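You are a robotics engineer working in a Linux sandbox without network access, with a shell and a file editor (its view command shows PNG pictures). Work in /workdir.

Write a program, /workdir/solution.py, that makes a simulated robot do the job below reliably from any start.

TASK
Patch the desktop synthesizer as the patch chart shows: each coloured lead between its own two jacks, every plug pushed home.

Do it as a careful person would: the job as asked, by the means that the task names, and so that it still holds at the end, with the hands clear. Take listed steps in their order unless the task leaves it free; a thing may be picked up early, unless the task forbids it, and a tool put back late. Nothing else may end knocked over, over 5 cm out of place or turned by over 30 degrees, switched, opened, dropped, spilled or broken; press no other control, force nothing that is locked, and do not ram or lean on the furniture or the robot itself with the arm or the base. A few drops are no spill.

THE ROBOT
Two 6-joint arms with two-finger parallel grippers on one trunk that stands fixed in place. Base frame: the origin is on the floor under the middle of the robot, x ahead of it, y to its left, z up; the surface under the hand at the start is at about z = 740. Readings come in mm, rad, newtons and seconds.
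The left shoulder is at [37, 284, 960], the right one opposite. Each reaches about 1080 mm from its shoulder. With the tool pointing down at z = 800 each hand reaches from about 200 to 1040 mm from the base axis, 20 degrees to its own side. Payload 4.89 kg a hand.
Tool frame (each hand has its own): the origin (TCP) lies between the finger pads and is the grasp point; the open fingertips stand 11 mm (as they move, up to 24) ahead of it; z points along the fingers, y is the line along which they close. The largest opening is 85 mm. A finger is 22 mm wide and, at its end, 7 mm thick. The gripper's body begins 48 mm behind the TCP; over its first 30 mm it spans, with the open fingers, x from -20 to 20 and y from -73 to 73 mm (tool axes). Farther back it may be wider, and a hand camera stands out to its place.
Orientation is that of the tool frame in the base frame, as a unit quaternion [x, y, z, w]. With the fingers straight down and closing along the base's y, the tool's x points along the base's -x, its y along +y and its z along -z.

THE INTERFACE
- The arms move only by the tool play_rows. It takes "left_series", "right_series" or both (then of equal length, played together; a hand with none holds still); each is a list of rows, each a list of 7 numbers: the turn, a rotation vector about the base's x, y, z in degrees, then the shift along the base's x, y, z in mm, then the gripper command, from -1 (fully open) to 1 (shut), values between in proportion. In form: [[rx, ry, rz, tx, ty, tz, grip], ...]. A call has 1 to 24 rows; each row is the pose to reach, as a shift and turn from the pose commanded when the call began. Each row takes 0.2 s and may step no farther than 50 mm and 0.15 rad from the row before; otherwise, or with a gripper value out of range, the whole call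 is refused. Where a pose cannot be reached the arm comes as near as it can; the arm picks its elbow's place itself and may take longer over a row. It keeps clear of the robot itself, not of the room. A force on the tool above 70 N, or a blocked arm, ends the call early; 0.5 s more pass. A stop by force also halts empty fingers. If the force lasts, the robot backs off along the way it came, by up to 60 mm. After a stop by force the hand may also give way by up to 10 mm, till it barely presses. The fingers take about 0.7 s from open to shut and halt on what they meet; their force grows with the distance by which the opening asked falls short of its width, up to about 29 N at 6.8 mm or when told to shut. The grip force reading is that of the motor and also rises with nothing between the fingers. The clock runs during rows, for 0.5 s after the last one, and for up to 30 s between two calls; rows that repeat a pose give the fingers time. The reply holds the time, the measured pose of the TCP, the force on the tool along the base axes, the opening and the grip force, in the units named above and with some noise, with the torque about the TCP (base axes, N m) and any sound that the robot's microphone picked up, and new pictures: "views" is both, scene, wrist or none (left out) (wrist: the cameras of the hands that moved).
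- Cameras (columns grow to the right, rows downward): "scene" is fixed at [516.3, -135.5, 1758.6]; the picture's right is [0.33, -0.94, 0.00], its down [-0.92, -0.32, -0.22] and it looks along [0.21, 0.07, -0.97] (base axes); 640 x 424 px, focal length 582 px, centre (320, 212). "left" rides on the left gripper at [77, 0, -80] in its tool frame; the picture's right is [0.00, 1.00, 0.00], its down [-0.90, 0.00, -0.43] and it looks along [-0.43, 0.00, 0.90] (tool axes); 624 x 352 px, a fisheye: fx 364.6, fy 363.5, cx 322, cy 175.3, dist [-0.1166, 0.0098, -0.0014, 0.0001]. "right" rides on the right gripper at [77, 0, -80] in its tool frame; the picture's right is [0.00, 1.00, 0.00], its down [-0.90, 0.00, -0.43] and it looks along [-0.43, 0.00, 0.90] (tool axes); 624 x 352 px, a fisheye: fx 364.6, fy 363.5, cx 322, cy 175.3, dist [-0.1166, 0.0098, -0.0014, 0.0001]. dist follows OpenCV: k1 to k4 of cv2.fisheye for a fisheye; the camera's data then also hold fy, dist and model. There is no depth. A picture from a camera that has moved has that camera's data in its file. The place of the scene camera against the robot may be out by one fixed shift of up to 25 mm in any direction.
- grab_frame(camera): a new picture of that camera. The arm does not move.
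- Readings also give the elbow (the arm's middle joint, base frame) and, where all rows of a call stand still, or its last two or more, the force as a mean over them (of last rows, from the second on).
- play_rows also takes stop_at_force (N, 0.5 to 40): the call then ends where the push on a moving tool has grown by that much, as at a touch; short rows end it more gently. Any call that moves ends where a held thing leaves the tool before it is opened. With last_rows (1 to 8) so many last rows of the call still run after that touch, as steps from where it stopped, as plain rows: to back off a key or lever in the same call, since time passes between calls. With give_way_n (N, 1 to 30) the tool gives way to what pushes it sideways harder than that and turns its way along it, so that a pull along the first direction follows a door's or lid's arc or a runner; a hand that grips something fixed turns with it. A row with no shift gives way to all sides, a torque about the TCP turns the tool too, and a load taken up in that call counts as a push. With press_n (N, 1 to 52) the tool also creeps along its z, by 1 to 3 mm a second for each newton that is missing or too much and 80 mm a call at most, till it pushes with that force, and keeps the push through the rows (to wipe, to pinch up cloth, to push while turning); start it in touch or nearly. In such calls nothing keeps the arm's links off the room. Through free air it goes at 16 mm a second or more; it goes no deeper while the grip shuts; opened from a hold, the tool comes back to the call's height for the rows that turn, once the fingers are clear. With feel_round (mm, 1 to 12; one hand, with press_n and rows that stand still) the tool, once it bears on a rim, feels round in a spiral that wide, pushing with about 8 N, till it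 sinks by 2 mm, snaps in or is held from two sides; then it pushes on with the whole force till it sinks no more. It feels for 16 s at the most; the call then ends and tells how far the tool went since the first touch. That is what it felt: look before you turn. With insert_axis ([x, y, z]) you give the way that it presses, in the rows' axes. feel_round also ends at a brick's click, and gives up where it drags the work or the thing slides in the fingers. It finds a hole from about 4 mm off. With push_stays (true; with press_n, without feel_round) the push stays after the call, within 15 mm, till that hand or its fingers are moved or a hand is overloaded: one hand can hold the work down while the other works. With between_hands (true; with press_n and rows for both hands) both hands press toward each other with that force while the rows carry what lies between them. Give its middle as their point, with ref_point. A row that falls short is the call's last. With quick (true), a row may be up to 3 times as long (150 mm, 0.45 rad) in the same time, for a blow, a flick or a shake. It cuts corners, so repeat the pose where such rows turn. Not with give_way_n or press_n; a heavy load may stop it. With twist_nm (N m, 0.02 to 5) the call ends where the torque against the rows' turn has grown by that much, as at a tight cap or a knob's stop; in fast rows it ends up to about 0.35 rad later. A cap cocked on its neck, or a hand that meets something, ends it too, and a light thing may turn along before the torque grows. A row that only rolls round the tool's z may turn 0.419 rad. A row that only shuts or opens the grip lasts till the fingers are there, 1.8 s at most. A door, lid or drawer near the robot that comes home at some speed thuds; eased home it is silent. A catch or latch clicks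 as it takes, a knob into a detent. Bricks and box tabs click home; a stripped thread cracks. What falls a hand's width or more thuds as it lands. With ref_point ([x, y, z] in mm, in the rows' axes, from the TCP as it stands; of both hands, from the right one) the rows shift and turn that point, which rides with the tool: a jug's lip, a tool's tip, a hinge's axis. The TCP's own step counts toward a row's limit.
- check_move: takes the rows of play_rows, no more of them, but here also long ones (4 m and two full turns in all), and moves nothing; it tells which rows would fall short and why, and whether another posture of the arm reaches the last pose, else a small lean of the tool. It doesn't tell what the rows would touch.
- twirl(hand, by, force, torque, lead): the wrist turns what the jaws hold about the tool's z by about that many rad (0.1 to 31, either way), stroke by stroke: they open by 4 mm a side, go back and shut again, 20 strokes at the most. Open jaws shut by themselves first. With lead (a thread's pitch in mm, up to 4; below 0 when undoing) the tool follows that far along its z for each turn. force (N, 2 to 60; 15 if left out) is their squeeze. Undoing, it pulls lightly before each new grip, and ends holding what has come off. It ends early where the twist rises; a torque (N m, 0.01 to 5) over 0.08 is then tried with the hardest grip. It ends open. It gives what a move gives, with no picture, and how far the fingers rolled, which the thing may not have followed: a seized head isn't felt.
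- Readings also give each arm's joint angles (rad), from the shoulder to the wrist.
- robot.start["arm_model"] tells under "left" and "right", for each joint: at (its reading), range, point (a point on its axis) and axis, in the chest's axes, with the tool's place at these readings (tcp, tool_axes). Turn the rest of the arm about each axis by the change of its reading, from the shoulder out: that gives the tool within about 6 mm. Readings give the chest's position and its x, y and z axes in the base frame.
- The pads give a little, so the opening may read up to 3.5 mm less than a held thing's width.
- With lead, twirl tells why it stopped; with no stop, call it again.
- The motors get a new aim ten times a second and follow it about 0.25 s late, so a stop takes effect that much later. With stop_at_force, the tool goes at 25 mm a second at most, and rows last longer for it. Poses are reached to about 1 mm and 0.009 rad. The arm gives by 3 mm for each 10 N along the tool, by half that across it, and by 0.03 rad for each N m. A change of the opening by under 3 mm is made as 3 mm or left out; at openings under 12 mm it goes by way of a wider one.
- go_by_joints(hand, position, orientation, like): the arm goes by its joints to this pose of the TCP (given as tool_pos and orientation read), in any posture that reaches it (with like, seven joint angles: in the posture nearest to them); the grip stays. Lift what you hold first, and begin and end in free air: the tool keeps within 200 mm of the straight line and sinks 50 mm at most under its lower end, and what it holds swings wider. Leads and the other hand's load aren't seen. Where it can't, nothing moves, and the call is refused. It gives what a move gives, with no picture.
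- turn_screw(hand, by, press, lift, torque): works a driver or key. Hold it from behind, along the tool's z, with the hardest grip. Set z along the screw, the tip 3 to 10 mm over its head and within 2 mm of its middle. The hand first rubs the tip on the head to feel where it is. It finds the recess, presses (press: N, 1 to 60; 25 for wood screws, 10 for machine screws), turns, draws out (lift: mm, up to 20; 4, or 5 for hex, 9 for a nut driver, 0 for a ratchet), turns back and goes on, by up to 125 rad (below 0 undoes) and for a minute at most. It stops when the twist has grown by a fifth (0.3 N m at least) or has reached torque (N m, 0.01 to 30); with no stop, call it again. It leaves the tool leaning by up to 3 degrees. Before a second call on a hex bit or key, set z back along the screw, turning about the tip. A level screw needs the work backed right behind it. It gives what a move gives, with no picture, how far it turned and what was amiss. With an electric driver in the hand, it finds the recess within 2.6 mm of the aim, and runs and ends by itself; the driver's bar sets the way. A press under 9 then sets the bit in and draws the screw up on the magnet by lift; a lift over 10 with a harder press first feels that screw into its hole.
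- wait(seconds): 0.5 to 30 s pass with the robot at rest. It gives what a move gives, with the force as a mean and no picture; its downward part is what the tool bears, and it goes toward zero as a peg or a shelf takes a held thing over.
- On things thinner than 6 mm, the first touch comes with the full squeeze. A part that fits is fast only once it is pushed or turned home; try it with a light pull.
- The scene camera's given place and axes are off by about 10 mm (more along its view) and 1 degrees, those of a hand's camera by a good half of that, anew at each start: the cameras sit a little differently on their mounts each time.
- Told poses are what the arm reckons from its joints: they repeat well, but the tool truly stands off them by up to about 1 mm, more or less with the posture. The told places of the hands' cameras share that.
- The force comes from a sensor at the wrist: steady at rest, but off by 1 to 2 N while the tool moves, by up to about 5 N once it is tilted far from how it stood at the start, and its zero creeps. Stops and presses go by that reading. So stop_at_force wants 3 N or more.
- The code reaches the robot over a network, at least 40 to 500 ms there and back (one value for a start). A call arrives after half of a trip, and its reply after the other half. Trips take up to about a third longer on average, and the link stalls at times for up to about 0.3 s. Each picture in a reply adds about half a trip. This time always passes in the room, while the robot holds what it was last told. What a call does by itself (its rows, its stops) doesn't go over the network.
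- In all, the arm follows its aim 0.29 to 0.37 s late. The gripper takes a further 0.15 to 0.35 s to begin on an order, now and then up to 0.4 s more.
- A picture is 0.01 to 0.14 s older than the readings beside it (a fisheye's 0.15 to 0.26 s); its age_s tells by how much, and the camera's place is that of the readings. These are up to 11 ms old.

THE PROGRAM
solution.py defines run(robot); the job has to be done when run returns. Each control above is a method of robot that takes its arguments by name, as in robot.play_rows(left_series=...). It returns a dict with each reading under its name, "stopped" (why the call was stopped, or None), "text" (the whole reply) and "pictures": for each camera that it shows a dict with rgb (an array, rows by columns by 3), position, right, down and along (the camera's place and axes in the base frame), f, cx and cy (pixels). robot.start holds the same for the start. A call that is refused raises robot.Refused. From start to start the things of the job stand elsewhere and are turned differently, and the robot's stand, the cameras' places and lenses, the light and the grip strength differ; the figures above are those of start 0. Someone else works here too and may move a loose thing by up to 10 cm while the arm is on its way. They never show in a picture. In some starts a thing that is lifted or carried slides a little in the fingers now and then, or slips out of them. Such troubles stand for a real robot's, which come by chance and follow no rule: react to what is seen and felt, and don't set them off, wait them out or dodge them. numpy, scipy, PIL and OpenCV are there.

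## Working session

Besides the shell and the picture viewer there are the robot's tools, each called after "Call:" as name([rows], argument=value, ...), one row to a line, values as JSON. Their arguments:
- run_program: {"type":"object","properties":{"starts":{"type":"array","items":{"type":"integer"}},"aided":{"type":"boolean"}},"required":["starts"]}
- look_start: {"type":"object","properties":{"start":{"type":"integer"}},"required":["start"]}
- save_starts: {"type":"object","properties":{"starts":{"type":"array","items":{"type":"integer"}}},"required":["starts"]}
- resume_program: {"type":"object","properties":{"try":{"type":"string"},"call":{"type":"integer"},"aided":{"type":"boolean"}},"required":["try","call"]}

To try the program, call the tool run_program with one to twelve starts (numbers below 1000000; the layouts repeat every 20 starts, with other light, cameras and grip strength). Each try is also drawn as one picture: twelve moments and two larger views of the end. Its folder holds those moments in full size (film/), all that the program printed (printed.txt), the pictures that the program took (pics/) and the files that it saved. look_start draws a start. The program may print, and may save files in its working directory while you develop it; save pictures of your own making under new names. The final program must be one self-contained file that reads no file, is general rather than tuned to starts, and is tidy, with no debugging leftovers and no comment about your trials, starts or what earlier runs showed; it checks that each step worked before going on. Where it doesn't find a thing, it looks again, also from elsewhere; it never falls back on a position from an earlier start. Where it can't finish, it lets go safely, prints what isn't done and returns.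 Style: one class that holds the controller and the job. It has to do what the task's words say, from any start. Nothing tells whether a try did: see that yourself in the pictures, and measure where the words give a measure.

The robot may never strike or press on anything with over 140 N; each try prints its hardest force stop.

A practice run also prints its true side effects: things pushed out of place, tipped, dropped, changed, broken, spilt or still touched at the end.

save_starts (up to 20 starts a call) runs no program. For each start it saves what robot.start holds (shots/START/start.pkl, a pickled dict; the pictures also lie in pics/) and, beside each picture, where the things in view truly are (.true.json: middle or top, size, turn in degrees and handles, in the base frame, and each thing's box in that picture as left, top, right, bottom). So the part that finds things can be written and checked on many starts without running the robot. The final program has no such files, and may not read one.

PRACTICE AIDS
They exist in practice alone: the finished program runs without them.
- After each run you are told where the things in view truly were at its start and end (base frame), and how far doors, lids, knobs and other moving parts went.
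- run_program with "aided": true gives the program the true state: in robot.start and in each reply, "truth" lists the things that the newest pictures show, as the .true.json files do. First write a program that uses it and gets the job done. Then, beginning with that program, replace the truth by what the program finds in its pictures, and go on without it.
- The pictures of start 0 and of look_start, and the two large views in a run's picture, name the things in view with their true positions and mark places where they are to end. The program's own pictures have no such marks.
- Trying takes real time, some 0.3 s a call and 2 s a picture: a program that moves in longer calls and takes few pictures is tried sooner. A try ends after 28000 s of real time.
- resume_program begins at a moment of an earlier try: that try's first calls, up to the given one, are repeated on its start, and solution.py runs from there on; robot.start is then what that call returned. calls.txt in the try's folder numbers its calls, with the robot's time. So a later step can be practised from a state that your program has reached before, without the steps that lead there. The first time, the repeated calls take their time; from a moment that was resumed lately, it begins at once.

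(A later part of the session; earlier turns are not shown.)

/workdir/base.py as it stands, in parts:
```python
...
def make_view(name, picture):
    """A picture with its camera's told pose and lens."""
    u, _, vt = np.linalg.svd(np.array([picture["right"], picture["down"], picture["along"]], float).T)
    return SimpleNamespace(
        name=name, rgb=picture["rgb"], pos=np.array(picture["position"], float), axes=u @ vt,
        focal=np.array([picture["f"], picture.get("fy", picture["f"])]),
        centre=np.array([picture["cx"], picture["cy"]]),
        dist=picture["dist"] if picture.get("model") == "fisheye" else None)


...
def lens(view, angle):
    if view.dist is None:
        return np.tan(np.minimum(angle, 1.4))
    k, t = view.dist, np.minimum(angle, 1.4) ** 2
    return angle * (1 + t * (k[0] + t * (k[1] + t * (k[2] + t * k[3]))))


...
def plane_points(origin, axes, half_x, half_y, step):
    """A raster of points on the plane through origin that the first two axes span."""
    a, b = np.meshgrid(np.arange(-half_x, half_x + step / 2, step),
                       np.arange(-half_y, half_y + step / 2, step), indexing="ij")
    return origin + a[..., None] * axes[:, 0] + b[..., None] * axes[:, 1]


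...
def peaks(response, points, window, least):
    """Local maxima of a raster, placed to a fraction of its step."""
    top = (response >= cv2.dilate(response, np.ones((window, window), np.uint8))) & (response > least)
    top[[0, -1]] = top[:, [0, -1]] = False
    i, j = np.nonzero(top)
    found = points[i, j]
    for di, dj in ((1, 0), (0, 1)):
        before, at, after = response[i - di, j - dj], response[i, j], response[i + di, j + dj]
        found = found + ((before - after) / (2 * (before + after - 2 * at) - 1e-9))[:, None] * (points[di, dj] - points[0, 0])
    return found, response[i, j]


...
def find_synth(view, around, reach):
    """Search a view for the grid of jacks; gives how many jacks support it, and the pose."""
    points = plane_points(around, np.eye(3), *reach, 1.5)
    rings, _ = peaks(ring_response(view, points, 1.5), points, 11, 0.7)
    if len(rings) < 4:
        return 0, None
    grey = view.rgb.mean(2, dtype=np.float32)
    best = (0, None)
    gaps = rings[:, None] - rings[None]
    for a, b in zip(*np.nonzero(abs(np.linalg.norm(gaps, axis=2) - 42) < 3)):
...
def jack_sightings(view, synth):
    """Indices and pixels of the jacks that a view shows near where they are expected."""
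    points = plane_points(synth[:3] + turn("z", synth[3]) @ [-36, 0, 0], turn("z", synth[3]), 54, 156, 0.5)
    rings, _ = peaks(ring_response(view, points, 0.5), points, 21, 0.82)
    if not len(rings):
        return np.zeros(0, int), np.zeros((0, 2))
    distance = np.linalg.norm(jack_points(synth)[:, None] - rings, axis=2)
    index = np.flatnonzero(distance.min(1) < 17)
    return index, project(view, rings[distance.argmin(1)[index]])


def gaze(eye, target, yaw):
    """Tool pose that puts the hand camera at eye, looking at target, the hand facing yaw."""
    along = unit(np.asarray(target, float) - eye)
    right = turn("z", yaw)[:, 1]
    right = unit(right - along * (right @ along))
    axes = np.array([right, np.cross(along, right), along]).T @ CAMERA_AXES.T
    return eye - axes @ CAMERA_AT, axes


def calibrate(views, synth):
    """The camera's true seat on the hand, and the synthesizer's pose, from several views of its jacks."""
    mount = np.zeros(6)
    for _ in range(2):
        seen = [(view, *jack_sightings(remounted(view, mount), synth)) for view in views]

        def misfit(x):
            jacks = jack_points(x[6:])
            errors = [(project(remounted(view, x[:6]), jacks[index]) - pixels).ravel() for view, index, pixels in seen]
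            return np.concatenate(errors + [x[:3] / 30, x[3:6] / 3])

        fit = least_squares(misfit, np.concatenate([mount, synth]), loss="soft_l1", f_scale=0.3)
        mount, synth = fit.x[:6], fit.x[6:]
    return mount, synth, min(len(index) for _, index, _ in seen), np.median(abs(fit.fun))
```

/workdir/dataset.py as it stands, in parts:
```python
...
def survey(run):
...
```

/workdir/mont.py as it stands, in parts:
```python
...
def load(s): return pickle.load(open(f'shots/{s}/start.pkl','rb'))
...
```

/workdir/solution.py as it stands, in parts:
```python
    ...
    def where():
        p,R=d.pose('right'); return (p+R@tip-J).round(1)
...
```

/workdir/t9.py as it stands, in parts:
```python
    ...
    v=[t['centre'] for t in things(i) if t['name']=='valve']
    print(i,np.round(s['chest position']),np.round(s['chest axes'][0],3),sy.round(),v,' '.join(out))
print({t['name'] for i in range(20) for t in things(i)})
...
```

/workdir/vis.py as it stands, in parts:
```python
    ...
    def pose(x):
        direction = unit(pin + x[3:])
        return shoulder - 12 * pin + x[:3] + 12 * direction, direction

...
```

View /workdir/tmp/a.png

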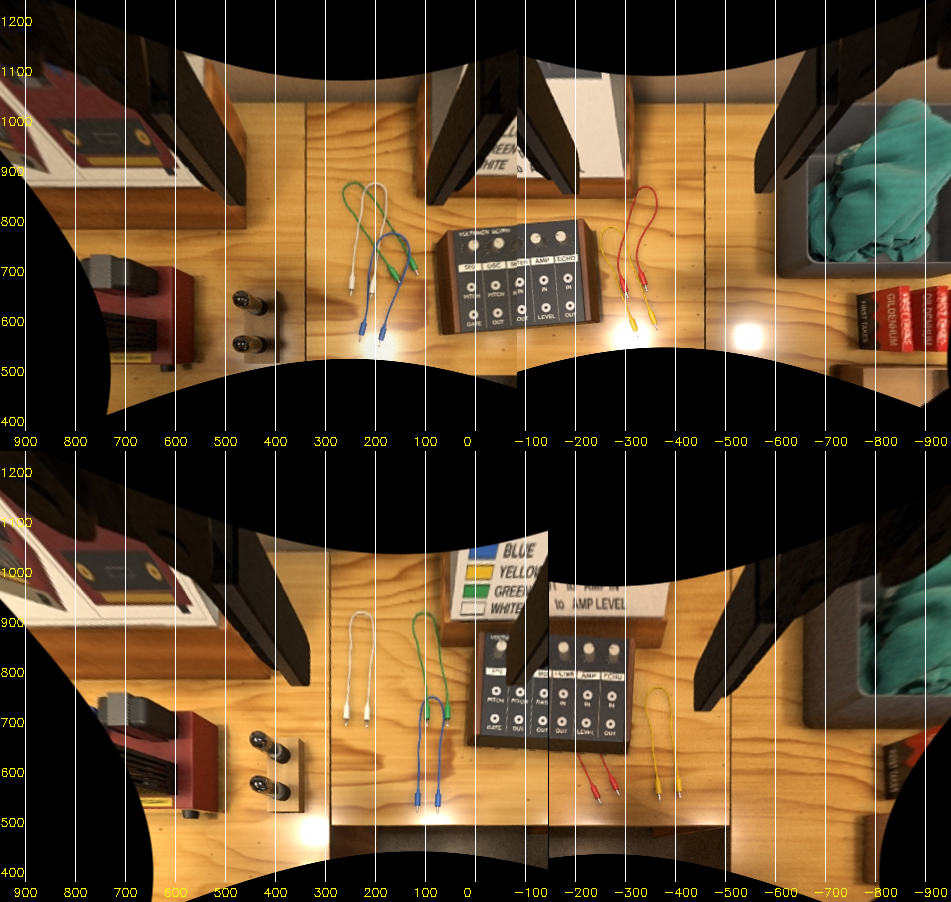

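```bash
cd /workdir; cat > p0_head.py <<'E'
"""Patch the desktop synthesizer as its chart shows. Lengths are in mm, forces in N, angles in degrees."""
from itertools import product
from types import SimpleNamespace

import cv2
import numpy as np
from scipy.optimize import least_squares, minimize
from scipy.spatial.transform import Rotation

HANDS = ("left", "right")
SIDE = {"left": 1.0, "right": -1.0}
UP = np.array([0.0, 0.0, 1.0])
TOOL_DOWN = np.diag([-1.0, 1.0, -1.0])
CAMERA_AT = np.array([77.0, 0.0, -80.0])
CAMERA_AXES = Rotation.from_euler("YZ", [-25.5, 90], degrees=True).as_matrix()
WIDE, NARROW, SHUT = 85.0, 24.0, 0.0
FINGER_TIP, FINGER_HALF = 24.3, 11.0

TABLE = 740.0
SYNTH_HALF = np.array([90.0, 162.0, 25.0])
JACKS = list(product(range(7), range(2)))
JACK_AT = np.array([[-12.0 - 48.0 * row, 42.0 * (3 - column), 0.0] for column, row in JACKS])
CHART_LEAN = 30.0
CHART_DOTS = np.array([[0.0, 55.4 * (3 - column), 203.5 - 63.5 * row] for column, row in JACKS])
DESK_HALF = 490.0

COLOURS = ("red", "blue", "yellow", "green", "white")
PIN, BODY, BOOT, PLUG_RADIUS = 14.0, 24.0, 10.0, 5.9


# Geometry

def unit(v):
    v = np.asarray(v, float)
    return v / np.maximum(length(v)[..., None], 1e-9)


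def length(v):
    return np.linalg.norm(v, axis=-1)


def turn(axes, *degrees):
    angles = np.stack(np.broadcast_arrays(*degrees), -1)
    return Rotation.from_euler(axes, angles, degrees=True).as_matrix()


def from_rotvec(v):
    return Rotation.from_rotvec(v).as_matrix()


def rotvec(matrix):
    return Rotation.from_matrix(matrix).as_rotvec()


def ramp(value, zero, one):
    return np.clip((value - zero) / (one - zero), 0, 1)


def circle(count):
    around = np.arange(count) * 2 * np.pi / count
    return np.stack([np.cos(around), np.sin(around), 0 * around], 1)


def sphere(count):
    z = np.linspace(-1, 1, count)
    around = np.arange(count) * np.pi * (3 - np.sqrt(5))
    return np.stack([np.sqrt(1 - z * z) * np.cos(around), np.sqrt(1 - z * z) * np.sin(around), z], 1)


def plane_points(origin, axes, half_x, half_y, step):
    """A raster of points on the plane through origin that the first two axes span."""
    a, b = np.meshgrid(np.arange(-half_x, half_x + step / 2, step),
                       np.arange(-half_y, half_y + step / 2, step), indexing="ij")
    return origin + a[..., None] * axes[:, 0] + b[..., None] * axes[:, 1]


def box(origin, axes, low, high):
    low, high = np.array(low, float), np.array(high, float)
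    return origin + axes @ (low + high) / 2, axes, (high - low) / 2


def box_distance(boxes, points):
    """Signed distance from each point to the nearest box."""
    nearest = np.full(points.shape[:-1], np.inf)
    for centre, axes, half in boxes:
        beyond = abs((points - centre) @ axes) - half
        nearest = np.minimum(nearest, length(np.maximum(beyond, 0)) + np.minimum(beyond.max(-1), 0))
    return nearest


# The hand and the arm

def hand_shape(opening):
    """Spheres (x, y, z, radius in the tool frame) that cover the finger pads, and the rest of the hand."""
    half = opening / 2
    tip = FINGER_TIP - 13.3 * ramp(opening, 11, WIDE) ** 2
    pads = [(x, side * (half + y), tip - z, 0) for x in (-FINGER_HALF, FINGER_HALF) for side in (-1, 1)
            for y, z in ((0, 0), (7, 0), (0, 9), (7, 6), (13, 9))]
    rest = [(x, side * (half + y), tip - z, 3) for x in (-10, 10) for side in (-1, 1)
            for y in (2, 12) for z in (20, 29, 38)]
    rest += [(x, side * y, z, 9) for x in (-11, 11) for side in (-1, 1) for z in np.arange(-24, -100, -10.0)
             for y in np.linspace(half + 6, np.interp(z, [-70, -24], [58 + half / 5, half + 21]), 4)]
    rest += [(0, 0, z, 41) for z in (-95, -120, -145, -170)] + [(0, 0, z, 54) for z in (-205, -242)]
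    rest += [(83, 0, -98, 21), (60, 0, -110, 14)]
    rest += [(-46, y, z, 12) for y in (-11, 11) for z in (-94, -113)]
    return np.array(pads, float), np.array(rest, float)


def arm_posture(shoulder, side, tcp, axes):
    """For tool poses: the arm's azimuth and three wrist angles, its stretch, and points along the wrist."""
    wrist = tcp - 242 * axes[..., 2]
    out = wrist - shoulder
    azimuth = np.degrees(np.arctan2(out[:, 1], out[:, 0]) + side * np.arcsin(np.minimum(133.3 / length(out[:, :2]), 1)))
    plane = turn("z", azimuth)
    angles = Rotation.from_matrix(plane.transpose(0, 2, 1) @ axes @ TOOL_DOWN).as_euler("YXZ", degrees=True)
    bend = wrist - 99.7 * turn("ZY", azimuth, angles[:, 0])[..., 0]
    forearm = bend + side * 133.3 * plane[..., 1]
    links = np.stack([(wrist + bend) / 2, bend, (bend + forearm) / 2, forearm,
                      forearm + 90 * unit(shoulder - forearm)], 1)
    return np.column_stack([azimuth, angles]), length(forearm - shoulder), links


def gaze(eye, target, yaw):
    """Tool pose that puts the hand camera at eye, looking at target, the hand facing yaw."""
    along = unit(target - eye)
    right = turn("z", yaw)[:, 1]
    right = unit(right - along * (right @ along))
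    axes = np.array([right, np.cross(along, right), along]).T @ CAMERA_AXES.T
    return eye - axes @ CAMERA_AT, axes


def hold_on_plug(slant, depth, back=2.0):
    """A plug's shoulder and pin direction in the tool frame, for fingers that slant toward its pin.

    The pads' leading corner reaches depth past the plug's axis; the other stays back behind its shoulder.
    """
    pin, across = turn("y", -slant)[:, [0, 2]].T
    along = np.array([FINGER_HALF, 0, FINGER_TIP]) @ pin + back
    beside = np.array([-FINGER_HALF, 0, FINGER_TIP]) @ across - depth
    return SimpleNamespace(shoulder=along * pin + beside * across, pin=pin)


def tool_pose(hold, shoulder, pin, side):
    """The tool pose that brings a held plug to shoulder and pin, with the fingers closing along side."""
    there, here = (np.array([p, s, np.cross(p, s)]).T for p, s in ((pin, side), (hold.pin, [0, 1, 0])))
    axes = there @ here.T
    return shoulder - axes @ hold.shoulder, axes


# Cameras

def make_view(picture):
    """A picture with its camera's told pose and lens."""
    u, _, vt = np.linalg.svd(np.array([picture["right"], picture["down"], picture["along"]], float).T)
    return SimpleNamespace(
        rgb=picture["rgb"], pos=np.array(picture["position"], float), axes=u @ vt,
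        focal=np.array([picture["f"], picture.get("fy", picture["f"])]),
        centre=np.array([picture["cx"], picture["cy"]]),
        dist=picture["dist"] if picture.get("model") == "fisheye" else None)


def remounted(view, mount):
    """The view with its camera shifted and turned on its mount."""
    return SimpleNamespace(**{**vars(view), "pos": view.pos + view.axes @ mount[:3],
                              "axes": view.axes @ from_rotvec(np.radians(mount[3:]))})


def project(view, points):
    local = (points - view.pos) @ view.axes
    radius = np.maximum(np.hypot(local[..., 0], local[..., 1]), 1e-9)
    angle = np.minimum(np.arctan2(radius, local[..., 2]), 1.4)
    spread = np.tan(angle) if view.dist is None else angle * np.polyval([*view.dist[::-1], 1], angle ** 2)
    return local[..., :2] * (spread / radius)[..., None] * view.focal + view.centre


def sample(image, pixels, outside=0):
    flat = pixels.astype(np.float32).reshape(-1, 2)
    grid = np.resize(flat, (len(flat) // 1024 + 1, 1024, 2))
    values = cv2.remap(image, grid, None, cv2.INTER_LINEAR, borderValue=(outside,) * 4)
    return values.reshape((-1,) + image.shape[2:])[:len(flat)].reshape(pixels.shape[:-1] + image.shape[2:])


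def peaks(response, points, window, least):
    """Local maxima of a raster, placed to a fraction of its step."""
    top = (response >= cv2.dilate(response, np.ones((window, window), np.uint8))) & (response > least)
    top[[0, -1]] = top[:, [0, -1]] = False
    i, j = np.nonzero(top)
    found = points[i, j]
    for di, dj in ((1, 0), (0, 1)):
        before, at, after = response[i - di, j - dj], response[i, j], response[i + di, j + dj]
        shift = (before - after) / (2 * (before + after - 2 * at) - 1e-9)
        found = found + shift[:, None] * (points[di, dj] - points[0, 0])
    return found


def disc(radius):
    return cv2.getStructuringElement(cv2.MORPH_ELLIPSE, (2 * int(radius) + 1,) * 2)


# The synthesizer: its pose is [x, y, z of the panel, yaw]

def jack_points(synth):
    return synth[:3] + JACK_AT @ turn("z", synth[3]).T


def find_rings(view, points, step, least):
    """The middles of bright jack rings on a raster of points."""
    grey = sample(np.log(view.rgb.mean(2, dtype=np.float32) + 10), project(view, points), 3.5)
    radius = np.hypot(*np.meshgrid(*[np.arange(-int(11 / step), int(11 / step) + 1) * step] * 2))
    ring = (ramp(radius, 8 + step / 2, 8 - step / 2) * ramp(radius, 2.2 - step / 2, 2.2 + step / 2)).astype(np.float32)
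    ring -= ring.mean()
    mean = cv2.blur(grey, ring.shape)
    spread = np.sqrt(np.maximum(cv2.blur(grey * grey, ring.shape) - mean * mean, 0.01))
    response = cv2.filter2D(grey, -1, ring) / (spread * ring.std() * ring.size)
    return peaks(response, points, 2 * int(7.5 / step) + 1, least)


def find_synth(view, around, reach):
    """Search a view for the grid of jacks; gives how many jacks support it, and the pose."""
    rings = find_rings(view, plane_points(around, np.eye(3), *reach, 1.5), 1.5, 0.7)
    grey = view.rgb.mean(2, dtype=np.float32)
    best = (0, None)
    gaps = rings[:, None] - rings[None]
    for a, b in zip(*np.nonzero(abs(length(gaps) - 42) < 3)):
        yaw = np.degrees(np.arctan2(-gaps[a, b, 0], gaps[a, b, 1]))
        for offset in JACK_AT if abs(yaw) < 60 else ():
            synth = np.append(rings[a] - turn("z", yaw) @ offset, yaw)
            for _ in range(2):
                distance = length(jack_points(synth)[:, None] - rings)
                hit = distance.min(1) < 7
                if hit.sum() < 4:
                    break
                model, seen = JACK_AT[hit] @ [1, 1j, 0], rings[distance.argmin(1)[hit]] @ [1, 1j, 0]
                spin = np.angle(np.vdot(model - model.mean(), seen - seen.mean()))
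                middle = seen.mean() - model.mean() * np.exp(1j * spin)
                synth = np.array([middle.real, middle.imag, around[2], np.degrees(spin)])
            else:
                # The bright name strip behind the far row, and the dark panel before it, fix row and column.
                strip, panel = (sample(grey, project(view, jack_points(synth)[::2] + turn("z", synth[3]) @ [x, y, 0]))
                                for x, y in ((33, 15), (16, 12)))
                support = hit.sum() + 0.5 * np.sum(strip > 1.5 * panel + 5)
                if support > best[0]:
                    best = (support, synth)
    return best


def jack_sightings(view, synth, within=17, least=0.82):
    """Indices and pixels of the jacks that a view shows near where they are expected."""
    axes = turn("z", synth[3])
    rings = find_rings(view, plane_points(synth[:3] + axes @ [-36, 0, 0], axes, 54, 156, 0.5), 0.5, least)
    if not len(rings):
        return np.zeros(0, int), np.zeros((0, 2))
    distance = length(jack_points(synth)[:, None] - rings)
    index = np.flatnonzero(distance.min(1) < within)
    return index, project(view, rings[distance.argmin(1)[index]])


def calibrate(views, synth):
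    """The camera's true seat on the hand, and the synthesizer's pose, from several views of its jacks."""
    mount = np.zeros(6)
    for _ in range(2):
        seen = [(view, *jack_sightings(remounted(view, mount), synth)) for view in views]

        def misfit(x):
            jacks = jack_points(x[6:])
            errors = [(project(remounted(view, x[:6]), jacks[index]) - pixels).ravel() for view, index, pixels in seen]
            return np.concatenate(errors + [x[:3] / 30, x[3:6] / 3, [x[8] - TABLE - 2 * SYNTH_HALF[2]]])

        fit = least_squares(misfit, np.concatenate([mount, synth]), loss="soft_l1", f_scale=0.3)
        mount, synth = fit.x[:6], fit.x[6:]
    good = sum(len(index) >= 4 for _, index, _ in seen) >= 3 and np.median(abs(fit.fun)) < 0.5
    return mount, synth, good


def colour_cast(views, synth):
    """What white looks like to a camera, taken from the jack rings."""
    rims = jack_points(synth)[:, None] + 5.2 * circle(12)
    colours = np.concatenate([sample(view.rgb, project(view, rims)).reshape(-1, 3) for view in views])
    colours = colours[(colours.max(1) < 250) & (colours.max(1) > 110)].astype(np.float32)
    return np.median(colours / colours[:, :1], axis=0)


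# Colours and the chart: its pose is [x, y of the card's lower edge, yaw]

def shades(view):
    """Per pixel: the balanced red, green and blue, and how warm and how lime the hue is."""
    balanced = cv2.GaussianBlur(view.rgb.astype(np.float32), (0, 0), 0.6) / view.cast
    r, g, b = np.moveaxis(balanced / np.percentile(balanced[..., 0], 85), 2, 0)
    total = r + g + b + 0.1
    return r, g, b, (r - g) / total, (g - b) / total


def likeness(view, colour):
    """Per pixel, how much it has a lead's colour."""
    r, g, b, warm, lime = shades(view)
    if colour == "white":
        like = ramp(abs(warm) + abs(lime), 0.18, 0.06) * ramp(b, 0.36, 0.56)
    elif colour == "red":
        like = ramp(warm - 1.2 * abs(lime), 0.02, 0.2)
    elif colour == "blue":
        like = ramp(-lime - 0.3 * warm, 0.02, 0.16) * ramp(b - r, 0.05, 0.16)
    elif colour == "green":
        like = ramp(np.minimum(-warm, 1.5 * lime), -0.02, 0.14)
    else:
        like = ramp(lime - 0.7 * abs(warm), 0.11, 0.19)
    return (like * ramp(r + g + b, 0.1, 0.3)).astype(np.float32)


def chart_frame(chart):
    return np.array([chart[0], chart[1], TABLE + 54]), turn("ZY", chart[2], CHART_LEAN)


def read_chart(view, synth):
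    """The chart's pose and, for each colour, the two jacks that it marks; None where that isn't plain."""
    bright = np.log(cv2.GaussianBlur(view.rgb.max(2).astype(np.float32), (0, 0), 1) + 10)
    rim = CHART_DOTS[:, None] + circle(6)[:, [2, 0, 1]] * np.array([6.5, 14])[:, None, None, None]

    def contrast(chart, shifts=np.zeros((1, 3))):
        origin, axes = chart_frame(chart)
        levels = sample(bright, project(view, origin + rim @ axes.T + shifts[:, None, None, None]), 4)
        return np.clip(np.mean(levels[:, 0] - levels[:, 1], -1), -0.2, 0.6).mean(-1)

    shifts = plane_points(np.zeros(3), np.eye(3), 120, 160, 5).reshape(-1, 3)
    guesses = [np.array([synth[0] + 180, synth[1], yaw]) for yaw in (-10, -5, 0, 5, 10)]
    scores = np.array([contrast(guess, shifts) for guess in guesses])
    best, shift = np.unravel_index(scores.argmax(), scores.shape)
    start = guesses[best] + shifts[shift]
    chart = minimize(lambda x: -contrast(x)[0], start, method="Nelder-Mead",
                     options={"initial_simplex": start + np.vstack([np.zeros(3), 3 * np.eye(3)]), "maxfev": 150}).x
    origin, axes = chart_frame(chart)
    dots = CHART_DOTS[:, None] + circle(6)[:, [2, 0, 1]] * np.array([1.5, 6])[:, None, None, None]
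    patch = {}
    for colour in COLOURS:
        fill = sample(likeness(view, colour), project(view, origin + dots @ axes.T)).mean(-1).min(0)
        first, second, third = np.argsort(-fill)[:3]
        if fill[second] < 0.5 or fill[third] > 0.7 * fill[second]:
            return None
        patch[colour] = sorted([int(first), int(second)])
    return (chart, patch) if len(set(sum(patch.values(), []))) == 2 * len(COLOURS) else None


# Plugs: a sight is a view and its likeness to one colour, NaN where the view can't tell

def outline_match(sights, shoulders, pins, step):
    """Seen coverage, expected coverage and weights round plug poses: each is poses by sights by samples."""
    s, t = (a.ravel() for a in np.meshgrid(np.arange(-44, 9, step * 1.3), np.arange(-10, 10.1, step)))
    results = []
    for view, like in sights:
        ray = unit(shoulders - 15 * pins - view.pos)
        cosine = np.sum(ray * pins, -1, keepdims=True)
        sine = np.sqrt(np.maximum(1 - cosine ** 2, 0.04))
        points = shoulders[:, None] + s[:, None] * pins[:, None] + t[:, None] * unit(np.cross(pins, ray))[:, None]
        cap = np.sqrt(np.maximum(PLUG_RADIUS ** 2 - t ** 2, 0)) * abs(cosine)
        body = np.minimum(PLUG_RADIUS - abs(t), (BODY / 2 - abs(s + BODY / 2)) * sine + cap)
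        tail = np.minimum(np.interp(s, [-BODY - BOOT - 1, -BODY - BOOT, -BODY], [1.8, 2.4, 3.6]) - abs(t), -s - 12)
        seen = sample(like, project(view, points), np.nan)
        metal = (s > 0) & (abs(t) < 2.5) & (body < 0)
        weight = np.isfinite(seen) * sine * np.interp(s, [-44, -34], [0.2, 1]) * ~metal
        results.append((np.nan_to_num(seen), ramp(np.maximum(body, tail), -0.6 * step, 0.6 * step), weight))
    return np.moveaxis(np.array(results), 0, 2)


def overlap(seen, expected, weight):
    common, either = (np.sum(join(seen, expected) * weight, (-2, -1)) for join in (np.minimum, np.maximum))
    return common / (either + 0.01 * seen.shape[-1])


def fit_outline(sights, pose, steps, prior):
    """Fit the parameters of pose(x), which gives shoulder and pin, to a plug's outlines."""
    def misfit(x):
        shoulder, pin = pose(x)
        seen, expected, weight = outline_match(sights, shoulder[None], pin[None], 1.0)
        return np.concatenate([((seen - expected) * np.sqrt(weight)).ravel(), prior(x)])

    def slopes(x):
        return np.array([(misfit(x + d) - misfit(x - d)) / (2 * d.max()) for d in np.diag(steps)]).T

    shoulder, pin = pose(least_squares(misfit, np.zeros(len(steps)), slopes, x_scale=steps, max_nfev=20, xtol=1e-3).x)
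    match = outline_match(sights, shoulder[None], pin[None], 1.0)
    return SimpleNamespace(shoulder=shoulder, pin=pin, middle=shoulder - BODY / 2 * pin, score=overlap(*match)[0],
                           scores=overlap(*match[:, :, :, None])[0])


def fit_plug(sights, shoulder, pin, floor):
    """Refine a loose plug's pose; it is taken to lie flat on the floor where that fits about as well."""
    middle = shoulder - BODY / 2 * pin

    def free(x):
        direction = unit(pin + x[3:])
        return middle + x[:3] + BODY / 2 * direction, direction

    def flat(x):
        direction = turn("z", x[2]) @ unit(pin * [1, 1, 0])
        return np.array([middle[0] + x[0], middle[1] + x[1], floor + PLUG_RADIUS]) + BODY / 2 * direction, direction

    plug = fit_outline(sights, free, [0.4] * 3 + [0.02] * 3, lambda x: [*0.02 * x[:3], x[3:] @ pin])
    middle, pin = plug.middle, plug.pin
    if middle[2] < floor + PLUG_RADIUS + 4 and abs(pin[2]) < 0.25:
        lying = fit_outline(sights, flat, [0.4, 0.4, 1], lambda x: 0.02 * x)
        lying.free = plug
        if lying.score > plug.score - 0.025 or middle[2] < floor + PLUG_RADIUS:
            return lying
    return plug


def orient_plug(sights, middle, floor):
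    """The plug pose about a point that fits the sights best."""
    pins = np.tile(np.vstack([sphere(200), circle(36)]), (3, 1))
    shoulders = middle + pins * np.repeat([8, 12, 16], len(pins) // 3)[:, None]
    lowest = shoulders[:, 2] + np.minimum(PIN * pins[:, 2], -(BODY + BOOT) * pins[:, 2])
    score = overlap(*outline_match(sights, shoulders, pins, 2.0))
    score -= 0.04 * np.maximum(floor - lowest, 0) + 0.05 * abs(pins[:, 2])
    first = score.argmax()
    second = np.where(pins @ pins[first] < 0, score, -1).argmax()
    return max((fit_plug(sights, shoulders[i], pins[i], floor) for i in (first, second)), key=lambda plug: plug.score)


def thick_spots(sights, around, reach, allowed):
    """Points where the sights agree on something as thick as a plug, the likeliest first."""
    points = plane_points(np.array([*around[:2], TABLE + PLUG_RADIUS]), np.eye(3), *reach, 1.5)
    offsets = np.vstack([np.zeros(3), 3.5 * sphere(12)])
    rise = np.arange(0, 130, 2.0)
    found = []
    for view, like in sights:
        flat = np.nan_to_num(sample(like, project(view, points), np.nan))
        blobs = cv2.GaussianBlur(flat, (0, 0), 2.8) - 0.7 * cv2.GaussianBlur(flat, (0, 0), 9)
        for blob in peaks(blobs, points, 11, 0.28):
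            line = blob + rise[:, None] * (view.pos - blob) / (view.pos - blob)[2]
            fill = np.array([sample(other, project(eye, line[:, None] + offsets), np.nan).mean(1) for eye, other in sights])
            support = (np.where(np.isnan(fill), 0, fill - 0.45).sum(0) + 0.15 * (rise == 0)) * allowed(line)
            if support.max() > 0.3:
                found.append((support.max(), line[support.argmax()]))
    spots = []
    for _, point in sorted(found, key=lambda item: -item[0]):
        if all(length(point - other) > 13 for other in spots):
            spots.append(point)
    return spots
E
cat > t10.py <<'E'
from p0_head import *
import pickle,time
D=pickle.load(open('tmp/survey.pkl','rb'))
for run,o in D.items():
    for h in HANDS:
        v=o[h]['chart']; v.cast=colour_cast(o[h]['panel'],o[h]['synth']); t=time.time()
        r=read_chart(v,o[h]['synth']); print(run,h,o[h]['synth'].round(),r and (r[0].round(1),r[1]),round(time.time()-t,1))
s=pickle.load(open('shots/0/start.pkl','rb'))
for h in HANDS:
    print(arm_posture(np.array([60,420*SIDE[h],960]),SIDE[h],np.array([s[h+'_tool_pos']]),Rotation.from_quat([s[h+'_orientation']]).as_matrix()),np.degrees(s[h+'_joint angles']))
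E
python3 t10.py; python3 -c "import scipy,cv2,numpy;print(scipy.__version__,cv2.__version__,numpy.__version__)"
```

```text
1.16.1 4.12.0 2.3.5Traceback (most recent call last):
  File "/workdir/t10.py", line 6, in <module>
    v=o[h]['chart']; v.cast=colour_cast(o[h]['panel'],o[h]['synth']); t=time.time()
                            ~~~~~~~~~~~^^^^^^^^^^^^^^^^^^^^^^^^^^^^^
  File "/workdir/p0_head.py", line 277, in colour_cast
    rims = jack_points(synth)[:, None] + 5.2 * circle(12)
           ~~~~~~~~~~~~~~~~~~~~~~~~~~~~^~~~~~~~~~~~~~~~~~
ValueError: operands could not be broadcast together with shapes (3,1,14,3) (12,3) 
```

```bash
cd /workdir; python3 - <<'E'
s=open('p0_head.py').read()
s=s.replace("""    return Rotation.from_euler(axes, angles, degrees=True).as_matrix()
""","""    matrices = Rotation.from_euler(axes, angles.reshape(-1, len(axes)), degrees=True).as_matrix()
    return matrices.reshape(angles.shape[:-1] + (3, 3))
""")
open('p0_head.py','w').write(s)
E
python3 t10.py
```

```text
runs/008_start13 left [ 788. -101.  791.    7.] (array([ 9.531e+02, -9.960e+01, -8.000e-01]), {'red': [0, 2], 'blue': [1, 6], 'yellow': [3, 8], 'green': [9, 10], 'white': [7, 11]}) 0.4
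runs/008_start13 right [ 788. -100.  790.    7.] (array([ 9.509e+02, -9.740e+01, -7.000e-01]), {'red': [0, 2], 'blue': [1, 6], 'yellow': [3, 8], 'green': [9, 10], 'white': [7, 11]}) 0.3
runs/008_start15 left [ 738. -146.  792.   -3.] (array([ 8.534e+02, -1.497e+02,  1.000e-01]), {'red': [0, 2], 'blue': [1, 6], 'yellow': [3, 8], 'green': [9, 10], 'white': [7, 11]}) 0.4
runs/008_start15 right [ 738. -146.  790.   -3.] None 0.4
runs/008_start18 left [823. -98. 791.  -4.] (array([953.8, -99.8,  -1.2]), {'red': [0, 2], 'blue': [1, 6], 'yellow': [3, 8], 'green': [9, 10], 'white': [7, 11]}) 0.3
runs/008_start18 right [824. -97. 790.  -3.] (array([950.7, -97.1,  -1. ]), {'red': [0, 2], 'blue': [1, 6], 'yellow': [3, 8], 'green': [9, 10], 'white': [7, 11]}) 0.4
runs/008_start3 left [682. -84. 792.   4.] (array([ 8.533e+02, -9.820e+01, -4.000e-01]), {'red': [0, 2], 'blue': [1, 6], 'yellow': [3, 8], 'green': [9, 10], 'white': [7, 11]}) 0.4
runs/008_start3 right [682. -83. 790.   5.] None 0.3
runs/008_start4 left [ 811. -148.  790.    5.] (array([ 9.527e+02, -1.517e+02, -6.000e-01]), {'red': [0, 2], 'blue': [1, 6], 'yellow': [3, 8], 'green': [9, 10], 'white': [7, 11]}) 0.3
runs/008_start4 right [ 812. -146.  789.    5.] (array([ 954.7, -150. ,   -0. ]), {'red': [0, 2], 'blue': [1, 6], 'yellow': [3, 8], 'green': [9, 10], 'white': [7, 11]}) 0.3
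runs/008_start9 left [786.  10. 792.  -3.] (array([ 9.035e+02,  1.800e+00, -7.000e-01]), {'red': [0, 2], 'blue': [1, 6], 'yellow': [3, 8], 'green': [9, 10], 'white': [7, 11]}) 0.3
runs/008_start9 right [787.   9. 789.  -3.] None 0.3
(array([[-9.65938049,  0.        ,  0.        ,  9.65938049]]), array([534.44696494]), array([[[ 472.55673985,  214.56435785, 1324.        ],
        [ 423.41347971,  222.9287157 , 1324.        ],
        [ 434.59671844,  288.63379672, 1324.        ],
        [ 445.77995717,  354.33887773, 1324.        ],
        [ 380.81523958,  365.39610397, 1262.70299179]]])) [ 9.62569096  0.51566202  0.         98.37685342 99.007107   90.01166962
  9.62569096]
(array([[-1.57153941, -0.11454842,  0.00314268,  1.57153626]]), array([616.79226617]), array([[[ 595.18485059, -301.3328616 , 1345.0998536 ],
        [ 545.35370069, -299.96572321, 1345.0001912 ],
        [ 543.52581792, -366.59065356, 1345.0001912 ],
        [ 541.69793514, -433.21558391, 1345.0001912 ],
        [ 471.41039015, -431.28721578, 1288.82241611]]])) [-1.71887339 12.3185926   0.         82.10485204 94.48074042 90.01166962
 -1.71887339]
```

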